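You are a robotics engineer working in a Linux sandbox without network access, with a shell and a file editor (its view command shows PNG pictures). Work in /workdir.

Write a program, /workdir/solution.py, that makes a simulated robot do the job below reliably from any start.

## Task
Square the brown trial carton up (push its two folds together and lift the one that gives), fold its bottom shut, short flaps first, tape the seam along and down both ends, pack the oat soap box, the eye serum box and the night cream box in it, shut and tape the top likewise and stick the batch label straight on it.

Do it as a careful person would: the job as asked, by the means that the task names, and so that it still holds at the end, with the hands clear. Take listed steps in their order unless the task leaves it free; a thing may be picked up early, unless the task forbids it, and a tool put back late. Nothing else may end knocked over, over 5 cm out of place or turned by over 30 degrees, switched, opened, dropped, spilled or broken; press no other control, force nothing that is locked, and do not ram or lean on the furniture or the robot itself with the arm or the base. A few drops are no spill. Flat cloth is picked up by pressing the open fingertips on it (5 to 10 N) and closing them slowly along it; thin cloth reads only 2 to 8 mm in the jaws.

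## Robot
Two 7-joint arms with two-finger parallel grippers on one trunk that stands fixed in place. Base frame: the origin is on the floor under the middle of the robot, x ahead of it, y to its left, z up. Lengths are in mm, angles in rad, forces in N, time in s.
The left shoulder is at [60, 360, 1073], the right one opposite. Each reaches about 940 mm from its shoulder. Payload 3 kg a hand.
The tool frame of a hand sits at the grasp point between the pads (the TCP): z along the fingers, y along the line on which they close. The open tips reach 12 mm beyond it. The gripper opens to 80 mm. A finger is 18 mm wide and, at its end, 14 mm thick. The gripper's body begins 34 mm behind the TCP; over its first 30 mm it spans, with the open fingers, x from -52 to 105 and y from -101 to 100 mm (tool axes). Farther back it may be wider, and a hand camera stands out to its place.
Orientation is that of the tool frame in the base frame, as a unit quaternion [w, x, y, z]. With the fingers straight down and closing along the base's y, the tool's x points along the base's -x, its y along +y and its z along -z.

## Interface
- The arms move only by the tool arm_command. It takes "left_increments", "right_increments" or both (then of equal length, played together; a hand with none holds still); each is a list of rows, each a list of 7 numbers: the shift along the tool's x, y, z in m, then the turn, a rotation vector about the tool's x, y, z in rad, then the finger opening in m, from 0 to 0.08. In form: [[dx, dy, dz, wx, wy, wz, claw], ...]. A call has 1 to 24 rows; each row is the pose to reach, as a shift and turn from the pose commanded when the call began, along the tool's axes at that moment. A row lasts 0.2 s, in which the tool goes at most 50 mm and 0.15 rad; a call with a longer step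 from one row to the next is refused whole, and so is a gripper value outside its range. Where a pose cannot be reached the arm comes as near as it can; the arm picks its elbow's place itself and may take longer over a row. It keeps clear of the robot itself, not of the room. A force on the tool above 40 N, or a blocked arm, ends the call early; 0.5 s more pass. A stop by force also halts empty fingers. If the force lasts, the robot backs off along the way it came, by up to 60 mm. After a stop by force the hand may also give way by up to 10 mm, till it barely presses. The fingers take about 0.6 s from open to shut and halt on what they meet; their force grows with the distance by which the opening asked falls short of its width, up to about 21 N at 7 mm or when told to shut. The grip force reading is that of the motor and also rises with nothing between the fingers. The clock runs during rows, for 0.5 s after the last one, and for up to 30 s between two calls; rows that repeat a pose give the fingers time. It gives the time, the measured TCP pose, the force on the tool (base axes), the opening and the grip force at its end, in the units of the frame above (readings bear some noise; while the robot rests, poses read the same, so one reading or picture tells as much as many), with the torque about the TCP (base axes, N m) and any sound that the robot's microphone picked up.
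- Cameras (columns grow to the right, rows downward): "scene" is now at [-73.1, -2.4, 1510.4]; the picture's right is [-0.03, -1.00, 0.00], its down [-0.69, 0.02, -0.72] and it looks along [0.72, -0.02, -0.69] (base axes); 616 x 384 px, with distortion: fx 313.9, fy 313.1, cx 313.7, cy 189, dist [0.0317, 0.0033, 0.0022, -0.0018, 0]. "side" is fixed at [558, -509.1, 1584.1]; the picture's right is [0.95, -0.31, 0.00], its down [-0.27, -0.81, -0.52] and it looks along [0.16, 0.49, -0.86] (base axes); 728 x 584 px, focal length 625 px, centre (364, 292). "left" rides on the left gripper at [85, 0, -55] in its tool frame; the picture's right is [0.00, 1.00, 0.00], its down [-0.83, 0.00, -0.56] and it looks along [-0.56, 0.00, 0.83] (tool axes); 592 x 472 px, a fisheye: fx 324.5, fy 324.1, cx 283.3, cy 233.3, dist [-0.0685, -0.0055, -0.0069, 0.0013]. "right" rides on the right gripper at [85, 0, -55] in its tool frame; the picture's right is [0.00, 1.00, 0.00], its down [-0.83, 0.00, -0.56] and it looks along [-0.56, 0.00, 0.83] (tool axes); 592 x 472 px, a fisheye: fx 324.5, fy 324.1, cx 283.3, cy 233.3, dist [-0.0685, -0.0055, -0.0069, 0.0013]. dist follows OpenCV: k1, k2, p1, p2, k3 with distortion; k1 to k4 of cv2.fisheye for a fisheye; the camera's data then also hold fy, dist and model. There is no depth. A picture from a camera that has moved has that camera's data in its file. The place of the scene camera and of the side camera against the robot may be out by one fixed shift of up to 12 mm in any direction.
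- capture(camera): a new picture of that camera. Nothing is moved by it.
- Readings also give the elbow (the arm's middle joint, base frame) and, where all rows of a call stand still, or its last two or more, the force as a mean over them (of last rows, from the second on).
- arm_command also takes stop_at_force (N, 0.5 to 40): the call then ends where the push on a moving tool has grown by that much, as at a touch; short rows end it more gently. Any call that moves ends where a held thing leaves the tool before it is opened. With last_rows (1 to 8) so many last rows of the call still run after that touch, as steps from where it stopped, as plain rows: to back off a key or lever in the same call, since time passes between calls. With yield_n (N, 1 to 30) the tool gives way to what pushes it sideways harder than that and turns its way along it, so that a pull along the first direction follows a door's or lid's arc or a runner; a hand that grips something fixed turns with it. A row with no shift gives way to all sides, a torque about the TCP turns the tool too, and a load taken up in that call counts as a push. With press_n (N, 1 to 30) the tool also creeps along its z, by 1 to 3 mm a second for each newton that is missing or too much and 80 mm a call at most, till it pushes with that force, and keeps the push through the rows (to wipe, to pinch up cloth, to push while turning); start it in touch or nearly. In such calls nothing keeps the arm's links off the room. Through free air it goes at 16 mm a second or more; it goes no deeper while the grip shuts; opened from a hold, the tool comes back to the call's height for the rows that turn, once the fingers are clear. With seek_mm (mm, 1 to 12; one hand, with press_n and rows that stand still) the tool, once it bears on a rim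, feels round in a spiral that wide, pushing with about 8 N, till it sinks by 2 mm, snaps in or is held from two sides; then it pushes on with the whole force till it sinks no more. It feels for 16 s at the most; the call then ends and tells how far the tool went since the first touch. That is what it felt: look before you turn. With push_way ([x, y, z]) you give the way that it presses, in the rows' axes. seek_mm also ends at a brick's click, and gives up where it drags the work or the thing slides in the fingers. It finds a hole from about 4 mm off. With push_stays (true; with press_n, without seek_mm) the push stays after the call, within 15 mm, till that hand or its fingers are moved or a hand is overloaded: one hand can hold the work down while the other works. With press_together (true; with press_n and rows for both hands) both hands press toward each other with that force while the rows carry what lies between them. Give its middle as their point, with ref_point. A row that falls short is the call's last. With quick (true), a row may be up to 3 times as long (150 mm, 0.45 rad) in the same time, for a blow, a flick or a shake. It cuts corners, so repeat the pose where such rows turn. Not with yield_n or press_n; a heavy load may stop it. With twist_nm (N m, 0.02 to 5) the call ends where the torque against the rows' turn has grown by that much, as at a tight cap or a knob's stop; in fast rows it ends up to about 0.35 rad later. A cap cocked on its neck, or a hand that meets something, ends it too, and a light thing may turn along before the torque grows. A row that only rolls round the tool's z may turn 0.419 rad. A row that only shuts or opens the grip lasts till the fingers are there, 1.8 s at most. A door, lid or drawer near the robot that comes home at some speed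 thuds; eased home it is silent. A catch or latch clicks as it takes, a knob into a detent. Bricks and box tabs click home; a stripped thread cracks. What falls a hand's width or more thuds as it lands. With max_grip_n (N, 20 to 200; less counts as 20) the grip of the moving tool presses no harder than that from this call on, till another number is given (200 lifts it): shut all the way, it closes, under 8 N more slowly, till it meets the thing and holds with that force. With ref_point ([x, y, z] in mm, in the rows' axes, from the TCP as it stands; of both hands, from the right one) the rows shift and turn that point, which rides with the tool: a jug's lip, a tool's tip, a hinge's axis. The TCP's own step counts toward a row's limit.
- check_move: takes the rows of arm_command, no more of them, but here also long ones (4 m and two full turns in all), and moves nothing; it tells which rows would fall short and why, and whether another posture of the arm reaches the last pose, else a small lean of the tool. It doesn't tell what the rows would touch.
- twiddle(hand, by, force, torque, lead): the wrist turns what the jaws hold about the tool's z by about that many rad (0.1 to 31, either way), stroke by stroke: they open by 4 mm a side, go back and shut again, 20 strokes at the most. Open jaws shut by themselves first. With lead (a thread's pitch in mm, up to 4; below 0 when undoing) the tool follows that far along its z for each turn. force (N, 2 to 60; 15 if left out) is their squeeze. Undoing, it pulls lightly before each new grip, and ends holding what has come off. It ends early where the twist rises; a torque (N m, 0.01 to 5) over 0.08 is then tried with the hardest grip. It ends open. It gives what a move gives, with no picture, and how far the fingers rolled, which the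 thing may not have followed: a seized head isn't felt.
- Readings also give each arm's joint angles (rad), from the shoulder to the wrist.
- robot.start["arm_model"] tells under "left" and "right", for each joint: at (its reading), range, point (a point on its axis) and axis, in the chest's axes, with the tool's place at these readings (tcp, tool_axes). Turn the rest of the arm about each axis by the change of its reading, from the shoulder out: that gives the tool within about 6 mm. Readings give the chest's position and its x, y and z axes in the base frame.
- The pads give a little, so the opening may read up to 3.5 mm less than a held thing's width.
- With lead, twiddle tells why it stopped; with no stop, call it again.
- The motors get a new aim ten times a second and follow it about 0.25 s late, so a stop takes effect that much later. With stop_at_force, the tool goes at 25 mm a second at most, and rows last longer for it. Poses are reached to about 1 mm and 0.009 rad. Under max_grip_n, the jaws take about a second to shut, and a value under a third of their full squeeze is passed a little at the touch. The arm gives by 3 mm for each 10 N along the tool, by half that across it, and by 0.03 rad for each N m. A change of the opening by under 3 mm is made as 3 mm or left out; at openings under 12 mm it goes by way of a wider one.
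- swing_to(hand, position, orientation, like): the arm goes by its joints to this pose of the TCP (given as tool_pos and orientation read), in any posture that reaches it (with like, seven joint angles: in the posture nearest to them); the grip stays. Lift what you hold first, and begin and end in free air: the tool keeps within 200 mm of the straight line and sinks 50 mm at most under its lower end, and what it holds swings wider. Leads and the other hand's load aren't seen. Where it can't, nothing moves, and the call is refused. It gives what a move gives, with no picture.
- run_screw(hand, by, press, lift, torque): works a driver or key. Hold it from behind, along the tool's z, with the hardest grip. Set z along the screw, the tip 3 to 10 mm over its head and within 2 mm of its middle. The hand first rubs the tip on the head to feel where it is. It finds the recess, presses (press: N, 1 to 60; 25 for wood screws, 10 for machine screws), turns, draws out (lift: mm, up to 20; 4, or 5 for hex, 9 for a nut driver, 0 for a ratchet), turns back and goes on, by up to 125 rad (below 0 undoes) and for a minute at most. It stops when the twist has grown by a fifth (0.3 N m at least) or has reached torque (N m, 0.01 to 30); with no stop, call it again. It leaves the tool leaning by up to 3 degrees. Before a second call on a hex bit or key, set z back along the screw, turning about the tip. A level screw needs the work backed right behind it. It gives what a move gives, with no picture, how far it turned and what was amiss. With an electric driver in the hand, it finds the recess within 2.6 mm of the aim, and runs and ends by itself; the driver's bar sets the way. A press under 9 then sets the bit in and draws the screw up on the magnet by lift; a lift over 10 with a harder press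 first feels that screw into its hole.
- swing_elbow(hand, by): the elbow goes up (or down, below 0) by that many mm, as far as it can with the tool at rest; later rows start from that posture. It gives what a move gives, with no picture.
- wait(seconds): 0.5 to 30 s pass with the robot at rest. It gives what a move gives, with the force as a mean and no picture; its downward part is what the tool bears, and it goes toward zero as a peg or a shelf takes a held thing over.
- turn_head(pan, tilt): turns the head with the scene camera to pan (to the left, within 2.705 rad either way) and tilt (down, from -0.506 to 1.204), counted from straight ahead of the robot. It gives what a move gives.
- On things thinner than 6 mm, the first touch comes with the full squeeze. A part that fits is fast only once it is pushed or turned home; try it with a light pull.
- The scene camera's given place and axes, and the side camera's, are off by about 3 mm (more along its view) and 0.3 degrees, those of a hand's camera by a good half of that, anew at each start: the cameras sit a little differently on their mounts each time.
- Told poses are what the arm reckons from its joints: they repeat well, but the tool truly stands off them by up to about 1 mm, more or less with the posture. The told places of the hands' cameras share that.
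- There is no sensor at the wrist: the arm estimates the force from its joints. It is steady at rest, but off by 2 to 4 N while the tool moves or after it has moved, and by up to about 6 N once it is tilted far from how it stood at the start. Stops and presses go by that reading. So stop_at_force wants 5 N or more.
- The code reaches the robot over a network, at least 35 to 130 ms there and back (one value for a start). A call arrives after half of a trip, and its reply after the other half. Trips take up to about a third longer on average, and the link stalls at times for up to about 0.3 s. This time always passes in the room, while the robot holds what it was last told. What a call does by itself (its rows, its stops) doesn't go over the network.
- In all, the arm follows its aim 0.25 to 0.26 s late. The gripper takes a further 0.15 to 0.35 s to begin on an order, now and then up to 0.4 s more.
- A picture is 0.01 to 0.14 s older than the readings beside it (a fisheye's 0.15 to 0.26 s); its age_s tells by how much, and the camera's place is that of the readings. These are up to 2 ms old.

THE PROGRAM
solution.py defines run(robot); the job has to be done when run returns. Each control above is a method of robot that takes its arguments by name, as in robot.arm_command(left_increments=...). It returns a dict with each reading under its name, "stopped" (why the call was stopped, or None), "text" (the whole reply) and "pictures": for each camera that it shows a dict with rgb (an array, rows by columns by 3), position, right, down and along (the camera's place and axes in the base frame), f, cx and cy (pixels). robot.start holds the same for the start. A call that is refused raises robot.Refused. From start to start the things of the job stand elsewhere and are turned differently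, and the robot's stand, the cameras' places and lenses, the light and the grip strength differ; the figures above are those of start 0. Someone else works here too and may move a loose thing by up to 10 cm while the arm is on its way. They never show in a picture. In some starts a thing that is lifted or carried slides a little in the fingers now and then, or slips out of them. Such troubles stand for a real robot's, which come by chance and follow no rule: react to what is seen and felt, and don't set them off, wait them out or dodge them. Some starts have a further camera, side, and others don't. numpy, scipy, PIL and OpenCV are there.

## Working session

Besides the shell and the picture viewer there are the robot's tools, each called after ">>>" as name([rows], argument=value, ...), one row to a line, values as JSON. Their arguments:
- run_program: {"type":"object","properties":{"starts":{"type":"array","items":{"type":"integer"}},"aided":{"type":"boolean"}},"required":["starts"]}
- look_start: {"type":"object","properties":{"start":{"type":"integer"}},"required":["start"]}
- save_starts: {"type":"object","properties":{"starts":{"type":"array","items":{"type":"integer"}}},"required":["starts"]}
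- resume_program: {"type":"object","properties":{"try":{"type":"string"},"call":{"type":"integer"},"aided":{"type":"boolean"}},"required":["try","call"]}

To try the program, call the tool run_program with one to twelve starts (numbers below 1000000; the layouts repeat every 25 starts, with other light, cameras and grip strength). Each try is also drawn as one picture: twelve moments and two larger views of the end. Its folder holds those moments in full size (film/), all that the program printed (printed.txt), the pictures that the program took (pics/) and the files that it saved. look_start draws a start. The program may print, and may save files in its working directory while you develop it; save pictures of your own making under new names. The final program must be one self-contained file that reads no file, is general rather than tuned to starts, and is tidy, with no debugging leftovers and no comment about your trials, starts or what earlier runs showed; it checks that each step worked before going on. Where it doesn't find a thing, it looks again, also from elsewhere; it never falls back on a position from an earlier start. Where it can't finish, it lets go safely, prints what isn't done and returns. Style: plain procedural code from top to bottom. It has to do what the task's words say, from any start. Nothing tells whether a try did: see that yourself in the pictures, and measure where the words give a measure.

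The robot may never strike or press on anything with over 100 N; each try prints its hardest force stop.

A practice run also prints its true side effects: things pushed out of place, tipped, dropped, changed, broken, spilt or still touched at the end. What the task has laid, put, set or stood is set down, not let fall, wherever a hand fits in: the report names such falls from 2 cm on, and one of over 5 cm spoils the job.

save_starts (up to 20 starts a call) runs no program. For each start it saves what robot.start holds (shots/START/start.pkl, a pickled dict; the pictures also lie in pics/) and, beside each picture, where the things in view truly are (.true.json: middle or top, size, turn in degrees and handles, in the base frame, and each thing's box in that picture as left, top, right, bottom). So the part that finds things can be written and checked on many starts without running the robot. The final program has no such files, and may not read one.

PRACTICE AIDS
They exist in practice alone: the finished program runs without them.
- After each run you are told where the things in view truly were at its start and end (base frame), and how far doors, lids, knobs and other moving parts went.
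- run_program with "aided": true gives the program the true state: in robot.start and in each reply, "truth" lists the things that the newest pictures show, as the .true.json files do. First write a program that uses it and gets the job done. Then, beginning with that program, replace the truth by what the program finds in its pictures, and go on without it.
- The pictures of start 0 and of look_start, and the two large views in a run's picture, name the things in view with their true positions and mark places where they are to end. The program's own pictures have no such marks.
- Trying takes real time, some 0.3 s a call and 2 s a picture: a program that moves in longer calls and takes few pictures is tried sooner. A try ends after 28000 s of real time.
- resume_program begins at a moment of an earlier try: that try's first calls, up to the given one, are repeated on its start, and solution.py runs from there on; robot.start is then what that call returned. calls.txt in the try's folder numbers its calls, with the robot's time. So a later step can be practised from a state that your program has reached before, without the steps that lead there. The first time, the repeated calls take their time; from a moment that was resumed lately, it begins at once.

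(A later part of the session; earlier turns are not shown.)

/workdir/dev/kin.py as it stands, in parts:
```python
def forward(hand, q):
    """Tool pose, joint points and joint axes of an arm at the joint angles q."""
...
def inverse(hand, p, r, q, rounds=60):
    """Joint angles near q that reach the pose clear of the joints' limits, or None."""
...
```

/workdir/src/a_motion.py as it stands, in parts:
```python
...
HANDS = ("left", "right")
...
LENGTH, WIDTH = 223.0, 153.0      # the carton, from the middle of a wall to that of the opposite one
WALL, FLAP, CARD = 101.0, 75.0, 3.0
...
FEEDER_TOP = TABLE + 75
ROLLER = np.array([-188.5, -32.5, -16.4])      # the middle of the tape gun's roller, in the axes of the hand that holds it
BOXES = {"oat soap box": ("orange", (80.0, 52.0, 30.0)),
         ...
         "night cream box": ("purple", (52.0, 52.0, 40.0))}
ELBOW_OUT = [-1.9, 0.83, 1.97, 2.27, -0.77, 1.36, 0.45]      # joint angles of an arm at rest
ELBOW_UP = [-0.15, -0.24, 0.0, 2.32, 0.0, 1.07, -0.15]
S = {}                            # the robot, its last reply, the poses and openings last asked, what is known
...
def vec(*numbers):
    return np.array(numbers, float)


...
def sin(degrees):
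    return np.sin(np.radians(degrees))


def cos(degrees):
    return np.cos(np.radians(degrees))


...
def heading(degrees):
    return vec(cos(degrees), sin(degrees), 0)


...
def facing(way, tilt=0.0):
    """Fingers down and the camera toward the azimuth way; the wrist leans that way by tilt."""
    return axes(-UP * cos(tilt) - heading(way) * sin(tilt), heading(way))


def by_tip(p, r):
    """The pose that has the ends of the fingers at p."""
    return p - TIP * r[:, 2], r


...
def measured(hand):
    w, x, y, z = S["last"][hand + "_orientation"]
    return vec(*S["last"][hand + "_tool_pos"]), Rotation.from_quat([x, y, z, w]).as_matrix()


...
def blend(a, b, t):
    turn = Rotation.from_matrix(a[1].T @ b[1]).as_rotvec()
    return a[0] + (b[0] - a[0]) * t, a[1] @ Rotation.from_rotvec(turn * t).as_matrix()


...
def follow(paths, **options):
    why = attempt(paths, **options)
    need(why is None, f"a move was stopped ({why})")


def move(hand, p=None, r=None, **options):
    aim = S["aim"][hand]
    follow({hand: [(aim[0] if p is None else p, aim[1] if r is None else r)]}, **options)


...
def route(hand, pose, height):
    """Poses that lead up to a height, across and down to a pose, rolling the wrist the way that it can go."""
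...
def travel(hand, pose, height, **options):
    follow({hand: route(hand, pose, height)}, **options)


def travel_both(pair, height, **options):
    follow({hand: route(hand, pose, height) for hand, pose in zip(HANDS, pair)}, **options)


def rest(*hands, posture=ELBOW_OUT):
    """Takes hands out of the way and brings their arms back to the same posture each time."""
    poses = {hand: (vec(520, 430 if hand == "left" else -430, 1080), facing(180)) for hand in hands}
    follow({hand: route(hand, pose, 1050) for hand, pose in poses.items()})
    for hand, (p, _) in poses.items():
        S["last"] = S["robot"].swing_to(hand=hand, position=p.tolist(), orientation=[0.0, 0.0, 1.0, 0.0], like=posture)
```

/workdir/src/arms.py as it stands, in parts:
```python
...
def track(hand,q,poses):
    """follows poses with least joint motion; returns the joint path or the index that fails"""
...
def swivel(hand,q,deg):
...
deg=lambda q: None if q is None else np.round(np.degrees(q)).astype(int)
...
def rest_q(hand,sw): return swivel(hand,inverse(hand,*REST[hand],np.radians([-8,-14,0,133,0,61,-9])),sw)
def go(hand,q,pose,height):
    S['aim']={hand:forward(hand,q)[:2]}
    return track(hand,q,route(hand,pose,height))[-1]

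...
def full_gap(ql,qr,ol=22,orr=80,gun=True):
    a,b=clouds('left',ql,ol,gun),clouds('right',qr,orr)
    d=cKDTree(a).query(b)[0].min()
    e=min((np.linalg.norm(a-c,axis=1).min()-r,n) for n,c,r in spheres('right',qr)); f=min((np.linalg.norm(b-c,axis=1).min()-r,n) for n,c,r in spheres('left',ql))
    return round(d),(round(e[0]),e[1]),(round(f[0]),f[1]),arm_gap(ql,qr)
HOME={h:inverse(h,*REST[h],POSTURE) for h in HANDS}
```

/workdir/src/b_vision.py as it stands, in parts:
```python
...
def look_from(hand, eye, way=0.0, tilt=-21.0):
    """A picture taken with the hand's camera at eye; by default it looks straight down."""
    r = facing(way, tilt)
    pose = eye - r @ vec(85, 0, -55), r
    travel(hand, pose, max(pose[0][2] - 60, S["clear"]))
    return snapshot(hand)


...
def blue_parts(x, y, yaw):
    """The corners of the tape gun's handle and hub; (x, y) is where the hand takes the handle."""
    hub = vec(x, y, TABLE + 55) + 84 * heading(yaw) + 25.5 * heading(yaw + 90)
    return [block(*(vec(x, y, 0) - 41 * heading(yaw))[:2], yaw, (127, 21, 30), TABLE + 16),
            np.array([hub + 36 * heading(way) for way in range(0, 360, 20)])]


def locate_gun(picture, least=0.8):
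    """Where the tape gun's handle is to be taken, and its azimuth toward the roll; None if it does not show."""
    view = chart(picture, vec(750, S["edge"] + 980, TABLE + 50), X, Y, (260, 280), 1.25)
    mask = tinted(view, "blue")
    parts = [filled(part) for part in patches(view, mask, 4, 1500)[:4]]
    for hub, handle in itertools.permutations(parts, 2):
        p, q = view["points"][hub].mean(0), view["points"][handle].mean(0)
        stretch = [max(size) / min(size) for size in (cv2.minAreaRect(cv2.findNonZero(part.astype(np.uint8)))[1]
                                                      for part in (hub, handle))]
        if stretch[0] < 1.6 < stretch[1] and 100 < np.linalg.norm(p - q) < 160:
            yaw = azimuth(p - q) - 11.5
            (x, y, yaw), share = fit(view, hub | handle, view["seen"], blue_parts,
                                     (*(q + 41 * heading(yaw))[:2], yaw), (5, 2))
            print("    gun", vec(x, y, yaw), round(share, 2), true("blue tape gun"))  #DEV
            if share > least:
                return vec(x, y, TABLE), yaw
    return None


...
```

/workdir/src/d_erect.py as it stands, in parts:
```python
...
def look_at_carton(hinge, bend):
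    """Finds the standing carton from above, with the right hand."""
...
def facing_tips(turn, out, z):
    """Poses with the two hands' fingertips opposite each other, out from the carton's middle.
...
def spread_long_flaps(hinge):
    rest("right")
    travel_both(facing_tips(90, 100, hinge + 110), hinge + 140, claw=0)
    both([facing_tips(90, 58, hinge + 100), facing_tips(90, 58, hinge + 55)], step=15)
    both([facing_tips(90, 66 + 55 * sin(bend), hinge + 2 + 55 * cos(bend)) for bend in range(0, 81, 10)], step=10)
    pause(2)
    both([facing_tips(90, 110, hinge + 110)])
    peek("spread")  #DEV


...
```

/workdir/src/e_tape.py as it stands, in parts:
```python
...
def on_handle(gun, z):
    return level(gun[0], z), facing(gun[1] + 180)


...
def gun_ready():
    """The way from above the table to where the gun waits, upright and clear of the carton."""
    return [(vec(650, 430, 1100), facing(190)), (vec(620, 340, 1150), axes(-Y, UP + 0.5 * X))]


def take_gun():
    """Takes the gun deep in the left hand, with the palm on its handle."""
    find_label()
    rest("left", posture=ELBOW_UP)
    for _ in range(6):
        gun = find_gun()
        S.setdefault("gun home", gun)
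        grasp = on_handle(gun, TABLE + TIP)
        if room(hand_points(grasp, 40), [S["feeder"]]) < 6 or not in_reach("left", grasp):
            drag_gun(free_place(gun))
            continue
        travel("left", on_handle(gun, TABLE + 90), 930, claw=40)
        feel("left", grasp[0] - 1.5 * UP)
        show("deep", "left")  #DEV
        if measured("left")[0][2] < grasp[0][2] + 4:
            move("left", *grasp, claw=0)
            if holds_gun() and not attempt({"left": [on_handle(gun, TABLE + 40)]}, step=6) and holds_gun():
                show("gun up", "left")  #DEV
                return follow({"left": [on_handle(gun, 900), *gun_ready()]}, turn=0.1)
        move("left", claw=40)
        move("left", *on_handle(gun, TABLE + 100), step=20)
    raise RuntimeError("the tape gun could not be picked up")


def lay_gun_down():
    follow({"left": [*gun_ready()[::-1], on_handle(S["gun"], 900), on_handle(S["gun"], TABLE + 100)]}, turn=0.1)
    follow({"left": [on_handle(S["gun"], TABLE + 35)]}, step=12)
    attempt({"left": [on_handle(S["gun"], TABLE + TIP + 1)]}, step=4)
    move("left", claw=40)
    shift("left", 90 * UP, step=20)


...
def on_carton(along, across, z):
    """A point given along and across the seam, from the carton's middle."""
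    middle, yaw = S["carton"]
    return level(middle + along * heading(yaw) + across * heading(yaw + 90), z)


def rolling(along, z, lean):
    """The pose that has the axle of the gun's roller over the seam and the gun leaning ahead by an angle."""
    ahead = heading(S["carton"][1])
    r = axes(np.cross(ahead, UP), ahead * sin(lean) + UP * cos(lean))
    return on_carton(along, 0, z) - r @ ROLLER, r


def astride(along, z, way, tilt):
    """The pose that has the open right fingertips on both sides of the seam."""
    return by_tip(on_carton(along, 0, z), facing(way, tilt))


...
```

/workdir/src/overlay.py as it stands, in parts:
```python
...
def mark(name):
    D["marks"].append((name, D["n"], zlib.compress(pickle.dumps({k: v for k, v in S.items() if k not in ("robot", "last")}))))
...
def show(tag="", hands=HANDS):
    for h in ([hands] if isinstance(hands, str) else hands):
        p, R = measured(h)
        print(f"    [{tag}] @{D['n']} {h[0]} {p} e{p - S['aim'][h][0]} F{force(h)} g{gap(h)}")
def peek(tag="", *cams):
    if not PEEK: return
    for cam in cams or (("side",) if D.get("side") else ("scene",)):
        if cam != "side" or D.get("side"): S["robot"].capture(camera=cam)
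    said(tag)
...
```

View /tmp/a.png

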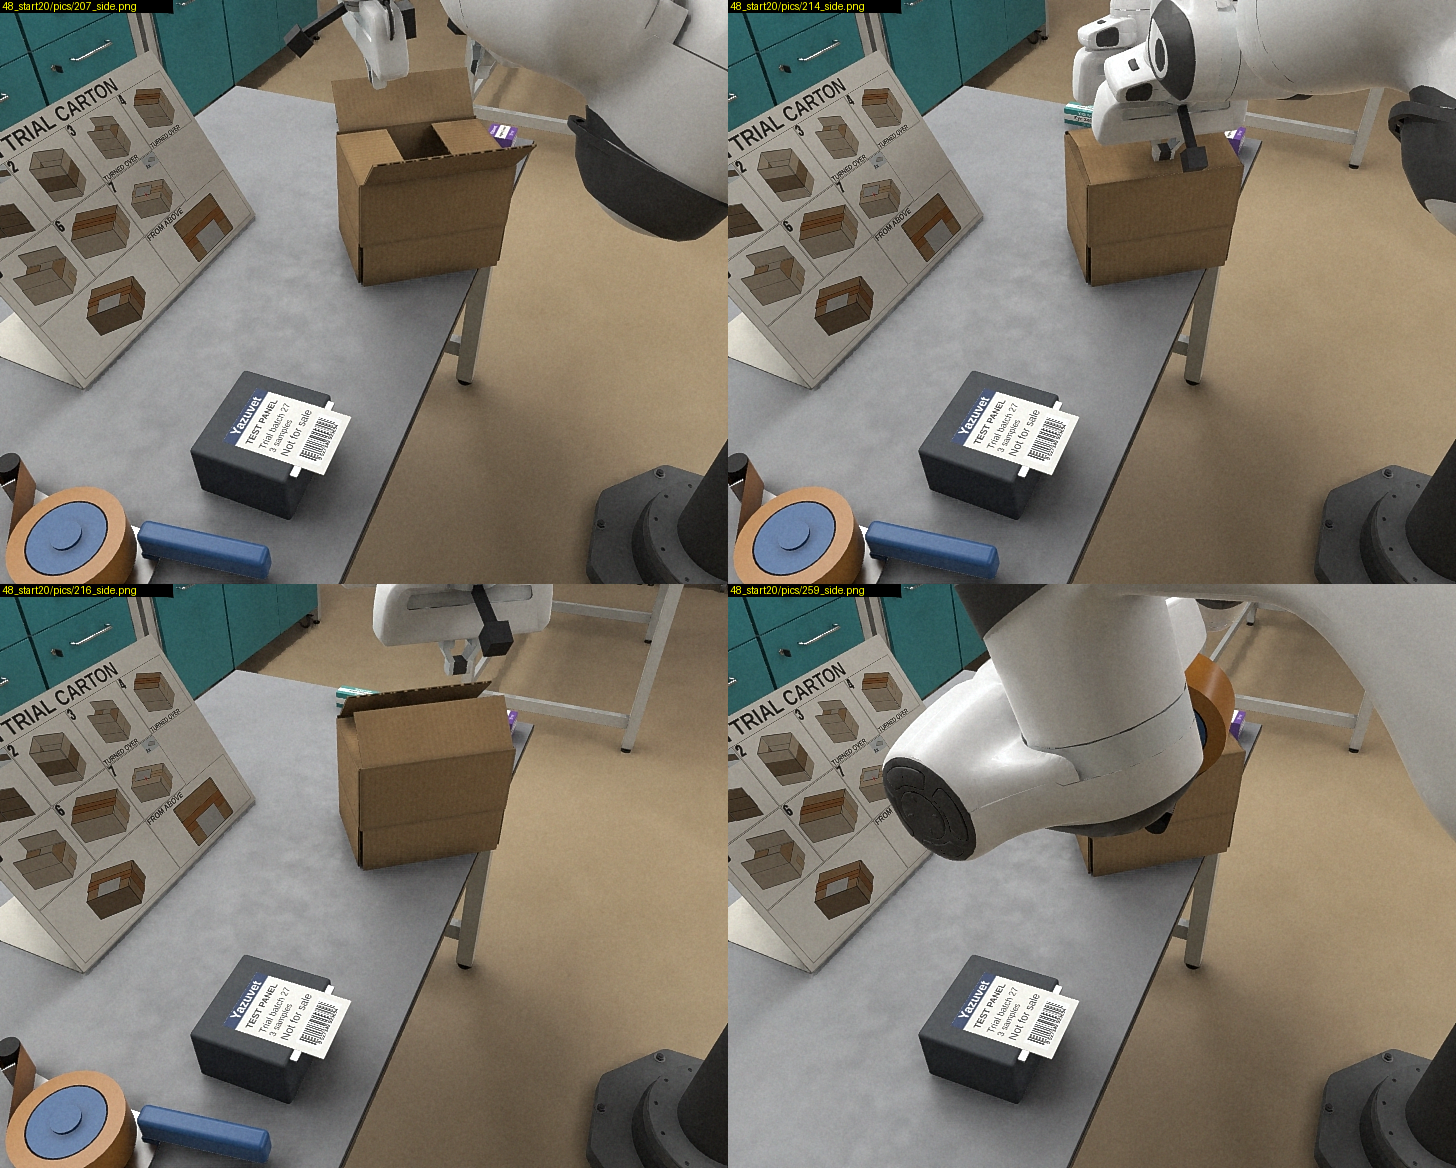

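```bash
cd /workdir/src; python3 - <<'E'
p='/workdir/src/a_motion.py'; t=open(p).read()
t=t.replace('posture=ELBOW_OUT):','posture=ELBOW_UP):')
open(p,'w').write(t)
p='/workdir/src/d_erect.py'; t=open(p).read()
t=t.replace('''    rest("right")
    travel_both(facing_tips(90, 100''','''    rest(*HANDS, posture=ELBOW_OUT)
    travel_both(facing_tips(90, 100''')
open(p,'w').write(t)
p='/workdir/src/e_tape.py'; t=open(p).read()
t=t.replace('''    rest("left", posture=ELBOW_UP)\n''','')
t=t.replace('def rolling(along, z, lean):','def rolling(along, z, lean, across=0.0):').replace('on_carton(along, 0, z) - r @ ROLLER','on_carton(along, across, z) - r @ ROLLER')
open(p,'w').write(t)
E
cat > /tmp/t4.py <<'E'
exec(open('/workdir/src/arms.py').read().replace('POSTURE','ELBOW_OUT'))
end=113; yaw=36
lo,hi=np.array(S['model']['left']['range']).T
def dense(hand,q,poses,n=4):
    at=forward(hand,q)[:2]; P=[]
    for g in poses: P+=[blend(at,g,(i+1)/n) for i in range(n)]; at=g
    return track(hand,q,P)
def rep(tag,Q,f,n=4):
    for i in range(0,len(Q),n):
        part=Q[i:i+n]
        if part[-1] is None: print(tag,i//n,'FAIL'); return
        G=[f(q) for q in part]; A=np.array(part)
        print(tag,i//n,deg(part[-1]),'lim',np.degrees(np.minimum(A-lo,hi-A)).min().round(),'hands',min(g[0] for g in G),'r-arm',min(g[1] for g in G),'l-arm',min(g[2] for g in G),'arms',min(g[3] for g in G)[0])
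for cx,top in ((655,908.5),(697,835)):
    S['carton']=(vec(cx,55,0),yaw); print('---',cx,top)
    ql=go('left',rest_q('left',0),on_handle((vec(700,620,0),10),743),930)
    ql=track('left',ql,[on_handle((vec(700,620,0),10),900)]+gun_ready())[-1]
    qr=go('right',HOME['right'],astride(70, top + 90, yaw, -25), top + 150)
    Q=dense('right',qr,[astride(70, top - 5, yaw, -25),astride(80, top +2, 90, -40)]); rep('r',Q,lambda q:full_gap(ql,q,orr=40)); qr=Q[-1]
    Q=dense('left',ql,[rolling(-end - 20, top + 80, 20,150),rolling(-end - 40, top + 40, 20),rolling(-end - 30, top - 40, 20),rolling(-end - 6, top - 40, 20),rolling(-end, top +8, 20),rolling(-70, top +8, 15),rolling(-55, top +8, 10)])
    rep('l',Q,lambda q:full_gap(q,qr,orr=40)); ql=Q[-5]
    p=astride(90, top + 40, 90, -40); Q=dense('right',qr,[p,(p[0]+vec(40,-200,20),p[1])]); rep('r',Q,lambda q:full_gap(ql,q,orr=40)); qr=Q[-1]
    Q=dense('left',ql,[rolling(30, top + 8, 15), rolling(end - 20, top + 6, 50)]); rep('l',Q,lambda q:full_gap(q,qr)); ql=Q[-1]
    S['aim']={'right':forward('right',qr)[:2]}
    Q=dense('right',qr,route('right',astride(-70, top + 40, 216, 0), top + 60)+[astride(-70, top - 5, 216, 0)]); rep('r',Q,lambda q:full_gap(ql,q)); qr=Q[-1]
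    Q=dense('left',ql,[rolling(end+3, top - 60, 55),rolling(end+3, top - 60, 35),rolling(end + 30, top - 50, 35), rolling(end + 30, top + 40, 35)]+gun_ready()[1:]); rep('l',Q,lambda q:full_gap(q,qr))
E
sed -i 's/\*REST\[h\],POSTURE/*REST[h],ELBOW_OUT/' arms.py; python3 /tmp/t4.py
```

```text
--- 655 908.5
r 0 [ -13   77   76   81  -89   57 -145] lim 22.0 hands 158 r-arm (222, 'fl') l-arm (272, 'fl') arms 325
r 1 FAILTraceback (most recent call last):
  File "/tmp/t4.py", line 21, in <module>
    rep('l',Q,lambda q:full_gap(q,qr,orr=40)); ql=Q[-5]
    ~~~^^^^^^^^^^^^^^^^^^^^^^^^^^^^^^^^^^^^^^
  File "/tmp/t4.py", line 12, in rep
    G=[f(q) for q in part]; A=np.array(part)
       ~^^^
  File "/tmp/t4.py", line 21, in <lambda>
    rep('l',Q,lambda q:full_gap(q,qr,orr=40)); ql=Q[-5]
                       ~~~~~~~~^^^^^^^^^^^^^
  File "<string>", line 48, in full_gap
  File "<string>", line 45, in clouds
  File "<string>", line 8, in forward
TypeError: 'NoneType' object is not iterable
```

```bash
cd /workdir/src; cat > /tmp/t7.py <<'E'
exec(open('/workdir/src/arms.py').read())
end=113; yaw=36
lo,hi=np.array(S['model']['left']['range']).T
def dense(hand,q,poses,n=3):
    at=forward(hand,q)[:2]; P=[]
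    for g in poses: P+=[blend(at,g,(i+1)/n) for i in range(n)]; at=g
    return track(hand,q,P)
L={}
for cx in (655,697):
  for top in (908.5,835):
    S['carton']=(vec(cx,55,0),yaw)
    ql=go('left',rest_q('left',0),on_handle((vec(700,620,0),10),743),930)
    ql=track('left',ql,[on_handle((vec(700,620,0),10),900)]+gun_ready())[-1]
    Q=dense('left',ql,[rolling(-end - 20, top + 80, 20,150),rolling(-end - 40, top + 40, 20),rolling(-end - 30, top - 40, 20),rolling(-end - 6, top - 40, 20),rolling(-end, top +8, 20),rolling(-70, top +8, 12)],2)
    L[cx,top]=Q; print([deg(q) for q in Q[1::2]])
for name,q0 in (('out',HOME['right']),('up',rest_q('right',0))):
  for s in (55,75):
    for way,tilt,w0,t0 in ((255,25,216,25),(270,25,216,25),(280,25,216,25),(90,-40,36,-25),(100,-35,36,-25)):
      out=[]
      for (cx,top),QL in L.items():
        S['carton']=(vec(cx,55,0),yaw)
        qr=go('right',q0,astride(s, top + 90, w0, t0), top + 150)
        Q=[None] if qr is None else dense('right',qr,[astride(s, top - 5, w0, t0),astride(s, top +2, way, tilt)])
        if Q[-1] is None or QL[-1] is None: out.append('x'); continue
        G=[full_gap(q,Q[-1],orr=40) for q in QL]; A=np.array(Q)
        out.append((int(np.degrees(np.minimum(A-lo,hi-A)).min()),int(np.degrees(A[:,3].min())),min(g[0] for g in G),min(g[1] for g in G),min(g[3] for g in G)[0]))
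      print(name,s,way,tilt,out)
E
time python3 /tmp/t7.py
```

```text
[array([  2, -29,  20, 152, 134,  51,  64]), array([  2,  -1,  31, 129, 150,  43,  44]), array([  2,   9,  30, 131, 151,  51,  35]), array([  1,  10,  29, 129, 148,  51,  36]), array([  0,   5,  30, 128, 145,  46,  43]), array([  0,   6,  29, 126, 143,  46,  36])]
[array([  4, -20,  18, 155, 139,  58,  52]), array([  7,   7,  26, 131, 152,  50,  35]), array([  7,  18,  24, 131, 152,  58,  28]), array([  6,  19,  23, 129, 148,  58,  30]), array([  5,  13,  24, 129, 148,  53,  35]), array([  5,  14,  22, 128, 145,  53,  29])]
[array([  2, -21,  18, 145, 132,  51,  62]), array([  5,   6,  27, 122, 145,  41,  45]), array([  5,  14,  25, 123, 147,  49,  37]), array([  4,  16,  24, 122, 144,  49,  39]), array([  3,  11,  25, 120, 142,  45,  44]), array([  3,  12,  24, 118, 139,  45,  38])]
[array([  3, -13,  16, 148, 137,  57,  51]), array([  9,  13,  23, 124, 148,  48,  37]), array([  9,  23,  21, 124, 148,  56,  31]), array([  8,  24,  20, 122, 145,  56,  33]), array([  7,  18,  20, 121, 144,  52,  37]), array([  7,  19,  19, 120, 142,  51,  31])]
out 55 255 25 [(29, 81, 1, (-44, 'plate'), 27), (23, 80, 1, (-44, 'plate'), 27), (24, 68, 1, (-45, 'plate'), 15), (18, 67, 1, (-46, 'plate'), 14)]
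out 55 270 25 [(24, 76, 1, (-47, 'plate'), 37), (19, 75, 1, (-47, 'plate'), 36), (21, 60, 1, (-47, 'plate'), 27), (15, 59, 1, (-48, 'plate'), 25)]
out 55 280 25 [(22, 71, 3, (-45, 'plate'), 44), (17, 70, 3, (-45, 'plate'), 42), (19, 53, 3, (-46, 'plate'), 33), (13, 52, 3, (-47, 'plate'), 31)]
out 55 90 -40 ['x', 'x', 'x', 'x']
out 55 100 -35 ['x', 'x', 'x', 'x']
out 75 255 25 [(26, 74, 1, (-48, 'plate'), 22), (20, 73, 1, (-48, 'plate'), 22), (22, 59, 1, (-45, 'plate'), 11), (16, 57, 1, (-44, 'plate'), 9)]
out 75 270 25 [(23, 68, 2, (-44, 'plate'), 33), (17, 67, 2, (-46, 'plate'), 31), (18, 49, 2, (-46, 'plate'), 20), (12, 47, 2, (-46, 'plate'), 18)]
out 75 280 25 [(21, 62, 2, (-46, 'plate'), 39), (15, 61, 2, (-47, 'plate'), 37), (16, 35, 2, (-48, 'plate'), 25), (15, 35, 2, (-46, 'plate'), 19)]
out 75 90 -40 ['x', 'x', 'x', 'x']
out 75 100 -35 ['x', 'x', 'x', 'x']
up 55 255 25 [(50, 85, 1, (-46, 'plate'), -7), (42, 83, 1, (-46, 'plate'), -6), (44, 71, 1, (-47, 'plate'), -11), (36, 70, 1, (-47, 'plate'), -11)]
up 55 270 25 [(45, 79, 1, (-48, 'plate'), 11), (38, 78, 1, (-49, 'plate'), 12), (39, 63, 1, (-46, 'plate'), 7), (32, 62, 1, (-46, 'plate'), 6)]
up 55 280 25 [(42, 73, 3, (-45, 'plate'), 22), (34, 73, 3, (-45, 'plate'), 22), (35, 55, 3, (-47, 'plate'), 18), (28, 54, 3, (-47, 'plate'), 17)]
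up 55 90 -40 ['x', 'x', 'x', 'x']
up 55 100 -35 ['x', 'x', 'x', 'x']
up 75 255 25 [(46, 78, 1, (-48, 'plate'), -8), (39, 76, 1, (-47, 'plate'), -7), (39, 62, 1, (-45, 'plate'), -13), (32, 61, 1, (-44, 'plate'), -14)]
up 75 270 25 [(42, 71, 2, (-45, 'plate'), 10), (34, 70, 2, (-45, 'plate'), 10), (33, 51, 2, (-47, 'plate'), 5), (27, 50, 2, (-49, 'plate'), 4)]
up 75 280 25 [(38, 65, 2, (-45, 'plate'), 21), (31, 64, 2, (-44, 'plate'), 21), (27, 38, 2, (-48, 'plate'), 17), (20, 36, 2, (-47, 'plate'), 16)]
up 75 90 -40 ['x', 'x', 'x', 'x']
up 75 100 -35 ['x', 'x', 'x', 'x']
real	0m6.152s
user	0m6.235s
sys	0m0.072s
```

```bash
cd /workdir/src; cat > /tmp/t7.py <<'E'
exec(open('/workdir/src/arms.py').read())
end=113; yaw=36
lo,hi=np.array(S['model']['left']['range']).T
def dense(hand,q,poses,n=3):
    at=forward(hand,q)[:2]; P=[]
    for g in poses: P+=[blend(at,g,(i+1)/n) for i in range(n)]; at=g
    return track(hand,q,P)
L={}
for cx,top in ((655,908.5),(697,835)):
    S['carton']=(vec(cx,55,0),yaw)
    ql=go('left',rest_q('left',0),on_handle((vec(700,620,0),10),743),930)
    ql=track('left',ql,[on_handle((vec(700,620,0),10),900)]+gun_ready())[-1]
    Q=dense('left',ql,[rolling(-end - 20, top + 80, 20,150),rolling(-end - 40, top + 40, 20),rolling(-end - 30, top - 40, 20),rolling(-end - 6, top - 40, 20),rolling(-end, top +8, 15),rolling(-75, top +8, 5)],1)
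    L[cx,top]=Q[2:]
for s in (70,):
    for way in (80,90,100):
     for tilt in (-35,-45):
      for sw in (0,25,50,75):
       out=[]
       for (cx,top),QL in L.items():
        S['carton']=(vec(cx,55,0),yaw)
        q=inverse('right',*astride(s, top +2, way, tilt),np.radians([0,52,40,84,10,32,104]))
        if q is None: out.append('x'); continue
        q=swivel('right',q,sw)
        G=[full_gap(a,q,orr=40) for a in QL]
        out.append((round(swivel('right',q,None)),deg(q)[4:].tolist(),min(g[0] for g in G),min(g[1] for g in G),min(g[3] for g in G)[0]))
       print(s,way,tilt,sw,out)
E
time python3 /tmp/t7.py
```

```text
70 80 -35 0 [(0, [44, 37, 100], 2, (-48, 'W'), 7), (1, [43, 39, 99], 2, (-49, 'W'), 7)]
70 80 -35 25 [(24, [8, 30, 119], 2, (-47, 'plate'), 4), (25, [8, 32, 114], 2, (-47, 'plate'), 2)]
70 80 -35 50 [(24, [9, 30, 118], 2, (-47, 'plate'), 4), (33, [-4, 32, 121], 2, (-45, 'plate'), 6)]
70 80 -35 75 [(24, [9, 30, 118], 2, (-47, 'plate'), 4), (33, [-4, 32, 121], 2, (-45, 'plate'), 6)]
70 80 -45 0 [(1, [63, 36, 83], 7, (-45, 'plate'), 35), (1, [62, 38, 83], 8, (-45, 'plate'), 36)]
70 80 -45 25 [(26, [28, 24, 100], 7, (-47, 'plate'), 22), (26, [29, 27, 96], 8, (-45, 'plate'), 24)]
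70 80 -45 50 [(50, [-22, 23, 130], 7, (-47, 'plate'), 37), (49, [-14, 25, 119], 8, (-47, 'plate'), 30)]
70 80 -45 75 [(54, [-29, 24, 135], 7, (-47, 'plate'), 42), (56, [-25, 27, 125], 8, (-44, 'plate'), 34)]
70 90 -35 0 [(0, [43, 46, 92], 6, (-45, 'plate'), 29), (0, [42, 48, 92], 6, (-45, 'plate'), 29)]
70 90 -35 25 [(26, [9, 39, 108], 6, (-44, 'plate'), 25), (25, [11, 43, 104], 6, (-42, 'plate'), 24)]
70 90 -35 50 [(44, [-17, 40, 122], 6, (-47, 'plate'), 35), (50, [-23, 44, 119], 6, (-45, 'plate'), 31)]
70 90 -35 75 [(44, [-17, 40, 122], 6, (-47, 'plate'), 35), (50, [-22, 44, 118], 6, (-46, 'plate'), 31)]
70 90 -45 0 [(0, [58, 46, 80], 5, (-38, 'plate'), 59), (1, [57, 48, 80], 6, (-38, 'plate'), 58)]
70 90 -45 25 [(25, [27, 35, 93], 5, (-41, 'plate'), 49), (25, [27, 39, 90], 6, (-39, 'plate'), 50)]
70 90 -45 50 [(49, [-11, 33, 114], 5, (-41, 'plate'), 54), (50, [-8, 37, 106], 5, (-47, 'plate'), 49)]
70 90 -45 75 [(61, [-29, 36, 123], 5, (-36, 'plate'), 64), (75, [-42, 43, 121], 5, (-38, 'plate'), 62)]
70 100 -35 0 [(1, [41, 55, 86], 9, (-33, 'plate'), 50), (1, [39, 59, 88], 8, (-36, 'plate'), 49)]
70 100 -35 25 [(26, [11, 49, 99], 9, (-46, 'plate'), 45), (25, [11, 54, 96], 8, (-44, 'plate'), 45)]
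70 100 -35 50 [(50, [-20, 50, 114], 9, (-47, 'plate'), 53), (50, [-18, 55, 106], 9, (-41, 'plate'), 47)]
70 100 -35 75 [(62, [-36, 53, 120], 9, (-39, 'plate'), 60), (75, [-46, 61, 114], 8, (-47, 'plate'), 53)]
70 100 -45 0 [(0, [54, 56, 76], 9, (-16, 'plate'), 80), (0, [52, 60, 79], 9, (-18, 'plate'), 76)]
70 100 -45 25 [(26, [25, 47, 88], 9, (-21, 'plate'), 73), (26, [24, 53, 86], 9, (-20, 'plate'), 74)]
70 100 -45 50 [(49, [-7, 45, 103], 9, (-25, 'plate'), 74), (50, [-6, 51, 97], 9, (-28, 'plate'), 72)]
70 100 -45 75 [(75, [-39, 51, 118], 9, (-13, 'plate'), 87), (74, [-35, 55, 107], 9, (-22, 'plate'), 77)]
real	0m7.840s
user	0m7.952s
sys	0m0.056s
```

```bash
cd /workdir/src; python3 - <<'E'
p='/workdir/src/e_tape.py'; t=open(p).read()
t=t[:t.index('def astride(')]+'''def astride(z):
    """The pose that has the open right fingertips on both long flaps, at the near end of the seam."""
    return by_tip(on_carton(-78, 0, z), facing(S["carton"][1] + 180, 8))


def at_the_side(z):
    """The pose that has the right fingertips near the hinge of the right flap, with the hand clear of the gun."""
    return by_tip(on_carton(0, -57, z), facing(S["carton"][1] - 100, 45))


def roll_to_far_end(top, leg):
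    """Rolls the tape on to the far end and down its wall, and tips the gun till its blade cuts."""
    end = (LENGTH + CARD) / 2
    corner = [rolling(end + 3 * sin(a), top + 7 * cos(a), 50 + a / 18) for a in (0, 30, 60, 90)]
    follow({"left": [rolling(end - 20, top + 7, 48)]}, step=6)
    show("far"); peek()  #DEV
    follow({"left": corner + [rolling(end + 3, top - leg, 55)]}, step=4)
    show("down"); peek()  #DEV
    for lean in (45, 40, 35):
        follow({"left": [rolling(end + 4, top - leg, lean)]}, step=4)
        show("cut", "left")  #DEV
    follow({"left": [rolling(end + 30, top - leg + 10, 35), rolling(end + 30, top + 60, 35)]}, step=10)
    print("    sounds", S["sounds"]); peek(); S["sounds"] = []  #DEV


def tack_flaps(top):
    """Holds the long flaps down and tapes the far half of the seam, so that they stay shut by themselves."""
    travel("right", astride(top + 90), top + 150, claw=70)
    follow({"right": [astride(top + 60), astride(top - 7)]}, step=8)
    show("hold", "right"); peek()  #DEV
    follow({"left": [rolling(40, top + 110, 45, 120), rolling(30, top + 50, 45)]}, turn=0.1)
    follow({"left": [rolling(30, top + 7, 45)]}, step=5)
    show("touch"); peek()  #DEV
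    roll_to_far_end(top, 45)
    follow({"right": [astride(top + 50)]}, step=15)
    peek("tacked")  #DEV


def tape_seam(top):
    """Runs one strip up the near end, along the seam and down the far end."""
    end = (LENGTH + CARD) / 2
    travel("right", at_the_side(top + 50), top + 70, claw=0)
    follow({"right": [at_the_side(top - 3)]}, step=8)
    show("side", "right"); peek()  #DEV
    follow({"left": [rolling(0, top + 60, 20), rolling(-end - 35, top + 50, 20)]}, turn=0.1)
    follow({"left": [rolling(-end - 30, top - 40, 20)]}, step=15)
    show("before", "left"); peek()  #DEV
    follow({"left": [rolling(-end - 6, top - 40, 20)]}, step=4)
    show("touch"); peek()  #DEV
    corner = [rolling(-end - 6 * cos(a), top + 8 * sin(a), 20) for a in (0, 30, 60, 90)]
    follow({"left": corner + [rolling(-70, top + 8, 20)]}, step=4)
    show("on top"); peek()  #DEV
    roll_to_far_end(top, 62)
    follow({"right": [at_the_side(top + 50)]}, step=15)
'''
open(p,'w').write(t)
E
cat > /tmp/t4.py <<'E'
exec(open('/workdir/src/arms.py').read())
end=113; yaw=36
lo,hi=np.array(S['model']['left']['range']).T
def dense(hand,q,poses,n=3):
    at=forward(hand,q)[:2]; P=[]
    for g in poses: P+=[blend(at,g,(i+1)/n) for i in range(n)]; at=g
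    return track(hand,q,P)
def rep(tag,Q,f,n=3):
    if Q[-1] is None: print(tag,'FAIL at',len(Q)/n); return
    G=[f(q) for q in Q]; A=np.array(Q); k=lambda j:min((g[j],i//n) for i,g in enumerate(G))
    print(tag,deg(Q[-1]),'lim',np.degrees(np.minimum(A-lo,hi-A)).min().round(),'q4',np.degrees(A[:,3].min()).round(),'hands',k(0),'r-arm',k(1),'l-arm',k(2),'arms',k(3))
for post in ('up','out'):
  for cx,top in ((655,908.5),(697,835)):
    S['carton']=(vec(cx,55,0),yaw); print('---',post,cx,top)
    ql=go('left',rest_q('left',0),on_handle((vec(700,620,0),10),743),930)
    ql=track('left',ql,[on_handle((vec(700,620,0),10),900)]+gun_ready())[-1]
    qr=go('right',HOME['right'] if post=='out' else rest_q('right',0),astride(top + 90), top + 150)
    Q=dense('right',qr,[astride(top - 7)]); rep('r hold',Q,lambda q:full_gap(ql,q,orr=70)); qr=Q[-1]
    far=lambda leg:[rolling(end - 20, top + 7, 48),rolling(end+3, top - leg, 55),rolling(end+3, top - leg, 35),rolling(end + 30, top - leg+10, 35), rolling(end + 30, top + 60, 35)]
    Q=dense('left',ql,[rolling(40, top + 110, 45, 120), rolling(30, top + 50, 45),rolling(30, top + 7, 45)]+far(45)); rep('l tack',Q,lambda q:full_gap(q,qr,orr=70)); ql=Q[-1]
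    qr=track('right',qr,[astride(top+50)])[-1]
    S['aim']={'right':forward('right',qr)[:2]}
    Q=dense('right',qr,route('right',at_the_side(top + 50), top + 70)+[at_the_side(top-3)]); rep('r side',Q,lambda q:full_gap(ql,q,orr=0)); qr=Q[-1]
    if qr is None: continue
    Q=dense('left',ql,[rolling(0, top + 60, 20), rolling(-end - 35, top + 50, 20),rolling(-end - 30, top - 40, 20),rolling(-end - 6, top - 40, 20),rolling(-end, top +8, 20),rolling(-70, top +8, 20)]+far(62)+gun_ready()[1:])
    rep('l seam',Q,lambda q:full_gap(q,qr,orr=0))
E
python3 /tmp/t4.py
```

```text
--- up 655 908.5
r hold [ 17  26  19 112 -13  36   7] lim 62.0 q4 110.0 hands (229, 0) r-arm ((282, 'F'), 0) l-arm ((348, 'fl'), 0) arms ((383, 'fl', 'F'), 0)
l tack [  2  31   5  87 111  53  89] lim 21.0 q4 82.0 hands (26, 2) r-arm ((53, 'fl'), 1) l-arm ((162, 'W'), 2) arms ((163, 'W', 'F'), 2)
r side [ -11   56   45   79   10   60 -101] lim 43.0 q4 78.0 hands (64, 5) r-arm ((123, 'fl'), 2) l-arm ((209, 'W'), 0) arms ((214, 'W', 'F'), 0)
l seam [-17  15  -5 110  78 108  79] lim 13.0 q4 81.0 hands (19, 6) r-arm ((48, 'plate'), 1) l-arm ((154, 'fl'), 3) arms ((149, 'fl', 'plate'), 1)
--- up 697 835
r hold [ 19  38  15 103 -15  33   6] lim 61.0 q4 103.0 hands (231, 0) r-arm ((281, 'F'), 0) l-arm ((360, 'fl'), 0) arms ((382, 'fl', 'F'), 0)
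l tack [  3  44   3  76 112  54  87] lim 18.0 q4 63.0 hands (26, 2) r-arm ((53, 'fl'), 1) l-arm ((163, 'fl'), 2) arms ((165, 'W', 'F'), 2)
r side [  -7   74   48   60   -2   65 -100] lim 25.0 q4 60.0 hands (64, 5) r-arm ((123, 'fl'), 2) l-arm ((210, 'W'), 0) arms ((216, 'W', 'F'), 0)
l seam [-16  15  -6 110  79 108  79] lim 15.0 q4 61.0 hands (19, 6) r-arm ((49, 'plate'), 1) l-arm ((154, 'fl'), 3) arms ((150, 'fl', 'plate'), 1)
--- out 655 908.5
r hold [-21  46  63 108 -54  51  31] lim 53.0 q4 107.0 hands (229, 0) r-arm ((282, 'F'), 0) l-arm ((348, 'fl'), 0) arms ((383, 'fl', 'F'), 0)
l tack [  2  31   5  87 111  53  89] lim 21.0 q4 82.0 hands (26, 2) r-arm ((53, 'fl'), 1) l-arm ((162, 'W'), 2) arms ((163, 'W', 'F'), 2)
r side [-26  87  83  77 -41  68 -76] lim 12.0 q4 76.0 hands (64, 5) r-arm ((123, 'fl'), 2) l-arm ((209, 'W'), 0) arms ((214, 'W', 'F'), 0)
l seam [-17  15  -5 110  78 108  79] lim 13.0 q4 81.0 hands (19, 6) r-arm ((69, 'plate'), 1) l-arm ((154, 'fl'), 3) arms ((168, 'fl', 'plate'), 2)
--- out 697 835
r hold [-15  58  57  99 -62  50  31] lim 41.0 q4 99.0 hands (231, 0) r-arm ((281, 'F'), 0) l-arm ((360, 'fl'), 0) arms ((382, 'fl', 'F'), 0)
l tack [  3  44   3  76 112  54  87] lim 18.0 q4 63.0 hands (26, 2) r-arm ((53, 'fl'), 1) l-arm ((163, 'fl'), 2) arms ((165, 'W', 'F'), 2)
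r side [-16  93  81  58 -43  72 -85] lim 6.0 q4 58.0 hands (64, 5) r-arm ((123, 'fl'), 2) l-arm ((210, 'W'), 0) arms ((216, 'W', 'F'), 0)
l seam [-16  15  -6 110  79 108  79] lim 15.0 q4 61.0 hands (19, 6) r-arm ((60, 'plate'), 1) l-arm ((154, 'fl'), 3) arms ((159, 'fl', 'plate'), 2)
```

```bash
cd /workdir/src; echo "survey park_boxes fetch_carton pop_open bend_square tumble slide_by_flap spread_long_flaps fold_short_flaps fold_long_flaps take_gun tack_flaps tape_seam lay_gun_down" > trace.txt
cat > /tmp/code.py <<'E'
rest(*HANDS); take_gun(); look_at_carton(907.5,44); tack_flaps(908.5); tape_seam(908.5); lay_gun_down()
mark("done")
rest("left"); look_at_carton(907.5,90)
look_from("right", on_carton(-300,0,1020), 216, 15)
rest("right")
look_from("left", on_carton(230,90,1020), 60, 15)
rest("left")
E
./mk.py dev "$(cat /tmp/code.py)" 048 take_gun
```

```text
resume 048_start20 call 181
```

>>> resume_program(try="048_start20", call=181, aided=true)

```text
start 20: the program ran to its end; ended at 414 s after 27 calls; force stops 1, the hardest at 40 N; side effects: none; picture: runs/049_start20/film.png
truly, at the start (base frame, mm): brown trial carton middle [655.0, 301.0, 732.0], turned -81.0 degrees; oat soap box middle [682.0, -10.0, 745.0], turned -157.0 degrees; brown trial carton inside top [611.0, 294.0, 808.0], turned -81.0 degrees; eye serum box middle [864.0, -2.0, 747.0], turned -134.0 degrees; night cream box middle [713.0, -260.0, 750.0], turned -39.0 degrees; batch label middle [652.0, 507.0, 805.0], turned -88.0 degrees; brown trial carton left bottom flap middle [565.0, 323.0, 738.0], turned to 0.0 degrees (shut 90.0, open 0.0); brown trial carton front bottom flap middle [567.0, 288.0, 732.0], turned to 0.0 degrees (shut 90.0, open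 0.0); brown trial carton left wall middle [649.0, 336.0, 738.0], turned to 2.0 degrees (shut 90.0, open 0.0); label feeder middle [678.0, 508.0, 767.0], turned -88.0 degrees; brown trial carton left top flap middle [733.0, 348.0, 738.0], turned to 0.0 degrees (shut 90.0, open 0.0); brown trial carton back bottom flap middle [589.0, 139.0, 741.0], turned to 0.0 degrees (shut 90.0, open 0.0); brown trial carton front top flap middle [742.0, 314.0, 732.0], turned to 0.0 degrees (shut 90.0, open 0.0); brown trial carton back wall middle [677.0, 153.0, 741.0], turned to 178.0 degrees (shut 90.0, open 0.0); brown trial carton back top flap middle [765.0, 166.0, 741.0], turned to 0.0 degrees (shut 90.0, open 0.0)
truly, at the end (base frame, mm): brown trial carton middle [612.0, 120.0, 856.0], turned -144.0 degrees; oat soap box middle [694.0, -304.0, 745.0], turned -180.0 degrees; eye serum box middle [905.0, -302.0, 747.0], turned -179.0 degrees; night cream box middle [608.0, -303.0, 750.0], turned -90.0 degrees; batch label middle [652.0, 507.0, 805.0], turned -88.0 degrees; blue tape gun middle [755.0, 718.0, 759.0], turned 10.0 degrees; label feeder middle [678.0, 508.0, 767.0], turned -88.0 degrees
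truly, parts that move: brown trial carton left bottom flap turns from 90 (shut) to 0 (open) degrees: 0 at the start, 0 to 152.8 on the way, 89.9 at the end; brown trial carton front bottom flap turns from 90 (shut) to 0 (open) degrees: 0 at the start, -75.9 to 80.3 on the way, 44.5 at the end; brown trial carton left wall turns from 90 (shut) to 0 (open) degrees: 2 at the start, 2 to 90.2 on the way, 89.3 at the end; brown trial carton left top flap turns from 90 (shut) to 0 (open) degrees: 0 at the start, 0 to 0 on the way, 0 at the end; brown trial carton back bottom flap turns from 90 (shut) to 0 (open) degrees: 0 at the start, -74.9 to 80.1 on the way, 44.4 at the end; brown trial carton front top flap turns from 90 (shut) to 0 (open) degrees: 0 at the start, -0.5 to 1.5 on the way, 1 at the end; brown trial carton back wall turns from 90 (shut) to 0 (open) degrees: 178 at the start, 89.7 to 178 on the way, 90.7 at the end; brown trial carton back top flap turns from 90 (shut) to 0 (open) degrees: 0 at the start, 0 to 1 on the way, 0.8 at the end

END @208 t=414.0 real=46
```

```bash
cd /workdir; sed 's/| inside.*//; s/| C \[.*//' runs/049*/log.txt; tail -6 runs/049*/joints.txt | cut -c1-130; tail -5 runs/049*/calls.txt | cut -c1-400
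```

```text
> take_gun @184 t=378
    white [652.8 508.8   1.8] 0.95 ([652.0, 507.0, 805.0], -88.0, 0)
    white [646.6 506.2   2. ] 0.97 ([652.0, 507.0, 805.0], -88.0, 0)
    gun [721.8 643.7  10.5] 0.96 ([764.0, 669.0, 759.0], 10.0, 0)
    [nip] @199 l [722.3 643.7 777.7] e[ 0.5 -0.  -0.3] F[ 1.8 -1.3  0.9] g21.9
    gun [712.  692.7  10.7] 0.95 ([754.0, 718.0, 759.0], 10.0, 0)
    [deep] @207 l [712.6 692.6 746.2] e[ 0.6 -0.1  0. ] F[-1.4 -0.5  1.1] g40.9
   !! 208 stopped in row 1 (left hand): the force on the tool passed its limit at 40 N (the readings are from after the stop); the commanded pose is now the mea
DEV EXC 208     ~~~~~~^^^^^^^^^^^^^^^^^^^^^^^^^^^^^^^^^^^^^^^^^^^^^^^^^^^^^^^^^^^^^^^^^^^^^^^^^^^^^^^
  File "solution.py", line 204, in follow
    need(why is None, f"a move was stopped ({why})")
    ~~~~^^^^^^^^^^^^^^^^^^^^^^^^^^^^^^^^^^^^^^^^^^^^
  File "solution.py", line 149, in need
    raise RuntimeError(trouble)
RuntimeError: a move was stopped (stopped in row 1 (left hand): the force on the tool passed its limit at 40 N (the readings are from after the stop); the commanded pose is now the measured one)

END @208 t=414.0 real=46
202 arm_command [712.2 693.3 827.3] [-22  50  -7  79   6  51 -20] [ 330  480 1212] | [ 520.2 -430.2 1079.7] [ -9 -14   1 133   0  
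203 arm_command [712.6 693.1 980.2] [-23  39  -6  76   4  66 -29] [ 297  469 1269] | [ 520.  -430.3 1079.8] [ -9 -14   1 133   0  
204 wait [712.7 693.1 980.2] [-23  39  -6  76   4  66 -29] [ 297  469 1269] | [ 520.  -430.3 1079.7] [ -9 -14   1 133   0  61  -9]
206 arm_command [711.7 692.8 819.6] [-22  51  -6  79   6  50 -20] [ 331  480 1210] | [ 520.2 -430.1 1079.7] [ -9 -14   1 133   0  
207 arm_command [712.6 692.6 746.2] [-23  59  -6  76   7  45 -20] [ 346  489 1164] | [ 520.1 -430.2 1079.8] [ -9 -14   1 133   0  
208 arm_command [712.6 692.6 746.4] [-23  59  -6  76   7  45 -20] [ 346  489 1164] | [ 520.1 -430.2 1079.7] [ -9 -14   1 133   0  
204 406.8 s wait
205 406.9 s capture
206 409.3 s arm_command
207 413.3 s arm_command
208 414.0 s arm_command
```

```bash
cd /workdir/src; python3 - <<'E'
p='/workdir/src/b_vision.py'; t=open(p).read()
t=t.replace('+ 84 * heading(yaw)','+ 88 * heading(yaw)').replace('- 41 * heading(yaw)','- 37 * heading(yaw)').replace('q + 41 * heading','q + 37 * heading')
open(p,'w').write(t)
p='/workdir/src/a_motion.py'; t=open(p).read()
t=t.replace('-188.5, -32.5','-191.5, -32.5')
open(p,'w').write(t)
p='/workdir/src/e_tape.py'; t=open(p).read()
t=t.replace('''        if measured("left")[0][2] < grasp[0][2] + 4:
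            move("left", *grasp, claw=0)''','''        if measured("left")[0][2] < grasp[0][2] + 4.5:
            move("left", claw=0)''')
open(p,'w').write(t)
E
./mk.py dev "$(cat /tmp/code.py)" 048 take_gun
```

```text
resume 048_start20 call 181
```

>>> resume_program(try="048_start20", call=181, aided=true)

```text
start 20: the program ran to its end; ended at 457 s after 43 calls; force stops 1, the hardest at 42 N; side effects: tc carton back bottom is still touched; tc carton front bottom is still touched; tc gun is still touched; picture: runs/050_start20/film.png
truly, at the start (base frame, mm): brown trial carton middle [655.0, 301.0, 732.0], turned -81.0 degrees; oat soap box middle [682.0, -10.0, 745.0], turned -157.0 degrees; brown trial carton inside top [611.0, 294.0, 808.0], turned -81.0 degrees; eye serum box middle [864.0, -2.0, 747.0], turned -134.0 degrees; night cream box middle [713.0, -260.0, 750.0], turned -39.0 degrees; batch label middle [652.0, 507.0, 805.0], turned -88.0 degrees; brown trial carton left bottom flap middle [565.0, 323.0, 738.0], turned to 0.0 degrees (shut 90.0, open 0.0); brown trial carton front bottom flap middle [567.0, 288.0, 732.0], turned to 0.0 degrees (shut 90.0, open 0.0); brown trial carton left wall middle [649.0, 336.0, 738.0], turned to 2.0 degrees (shut 90.0, open 0.0); label feeder middle [678.0, 508.0, 767.0], turned -88.0 degrees; brown trial carton left top flap middle [733.0, 348.0, 738.0], turned to 0.0 degrees (shut 90.0, open 0.0); brown trial carton back bottom flap middle [589.0, 139.0, 741.0], turned to 0.0 degrees (shut 90.0, open 0.0); brown trial carton front top flap middle [742.0, 314.0, 732.0], turned to 0.0 degrees (shut 90.0, open 0.0); brown trial carton back wall middle [677.0, 153.0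, 741.0], turned to 178.0 degrees (shut 90.0, open 0.0); brown trial carton back top flap middle [765.0, 166.0, 741.0], turned to 0.0 degrees (shut 90.0, open 0.0)
truly, at the end (base frame, mm): brown trial carton middle [603.0, 115.0, 856.0], turned -143.0 degrees; oat soap box middle [694.0, -304.0, 745.0], turned -180.0 degrees; brown trial carton inside top [649.0, 54.0, 901.0], turned -143.0 degrees; eye serum box middle [905.0, -302.0, 747.0], turned -179.0 degrees; night cream box middle [608.0, -303.0, 750.0], turned -90.0 degrees; batch label middle [652.0, 507.0, 805.0], turned -88.0 degrees; brown trial carton right bottom flap middle [590.0, 9.0, 903.0], turned to 90.0 degrees (shut 90.0, open 0.0); brown trial carton right wall middle [559.0, -14.0, 856.0], turned to 89.3 degrees (shut 90.0, open 0.0); blue tape gun middle [830.0, 188.0, 1014.0], turned -143.0 degrees; brown trial carton back bottom flap middle [671.0, 22.0, 907.0], turned to 90.3 degrees (shut 90.0, open 0.0); brown trial carton front bottom flap middle [626.0, 85.0, 907.0], turned to 90.3 degrees (shut 90.0, open 0.0); brown trial carton back wall middle [694.0, -9.0, 856.0], turned to 90.7 degrees (shut 90.0, open 0.0); brown trial carton left bottom flap middle [707.0, 98.0, 903.0], turned to 90.1 degrees (shut 90.0, open 0.0); brown trial carton right top flap middle [559.0, -13.0, 772.0], turned to -0.0 degrees (shut 90.0, open 0.0); brown trial carton front top flap middle [604.0, 115.0, 768.0], turned to 1.3 degrees (shut 90.0, open 0.0); brown trial carton left wall middle [738.0, 120.0, 856.0], turned to 89.3 degrees (shut 90.0, open 0.0)
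truly, parts that move: brown trial carton left bottom flap turns from 90 (shut) to 0 (open) degrees: 0 at the start, 0 to 90.1 on the way, 90.1 at the end; brown trial carton front bottom flap turns from 90 (shut) to 0 (open) degrees: 0 at the start, 0 to 90.3 on the way, 90.3 at the end; brown trial carton left wall turns from 90 (shut) to 0 (open) degrees: 2 at the start, 2 to 89.3 on the way, 89.3 at the end; brown trial carton left top flap turns from 90 (shut) to 0 (open) degrees: 0 at the start, 0 to 0 on the way, 0 at the end; brown trial carton back bottom flap turns from 90 (shut) to 0 (open) degrees: 0 at the start, 0 to 90.3 on the way, 90.3 at the end; brown trial carton front top flap turns from 90 (shut) to 0 (open) degrees: 0 at the start, 0 to 1.3 on the way, 1.3 at the end; brown trial carton back wall turns from 90 (shut) to 0 (open) degrees: 178 at the start, 90.7 to 178 on the way, 90.7 at the end; brown trial carton back top flap turns from 90 (shut) to 0 (open) degrees: 0 at the start, 0 to 0 on the way, 0 at the end

END @224 t=456.8 real=123
```

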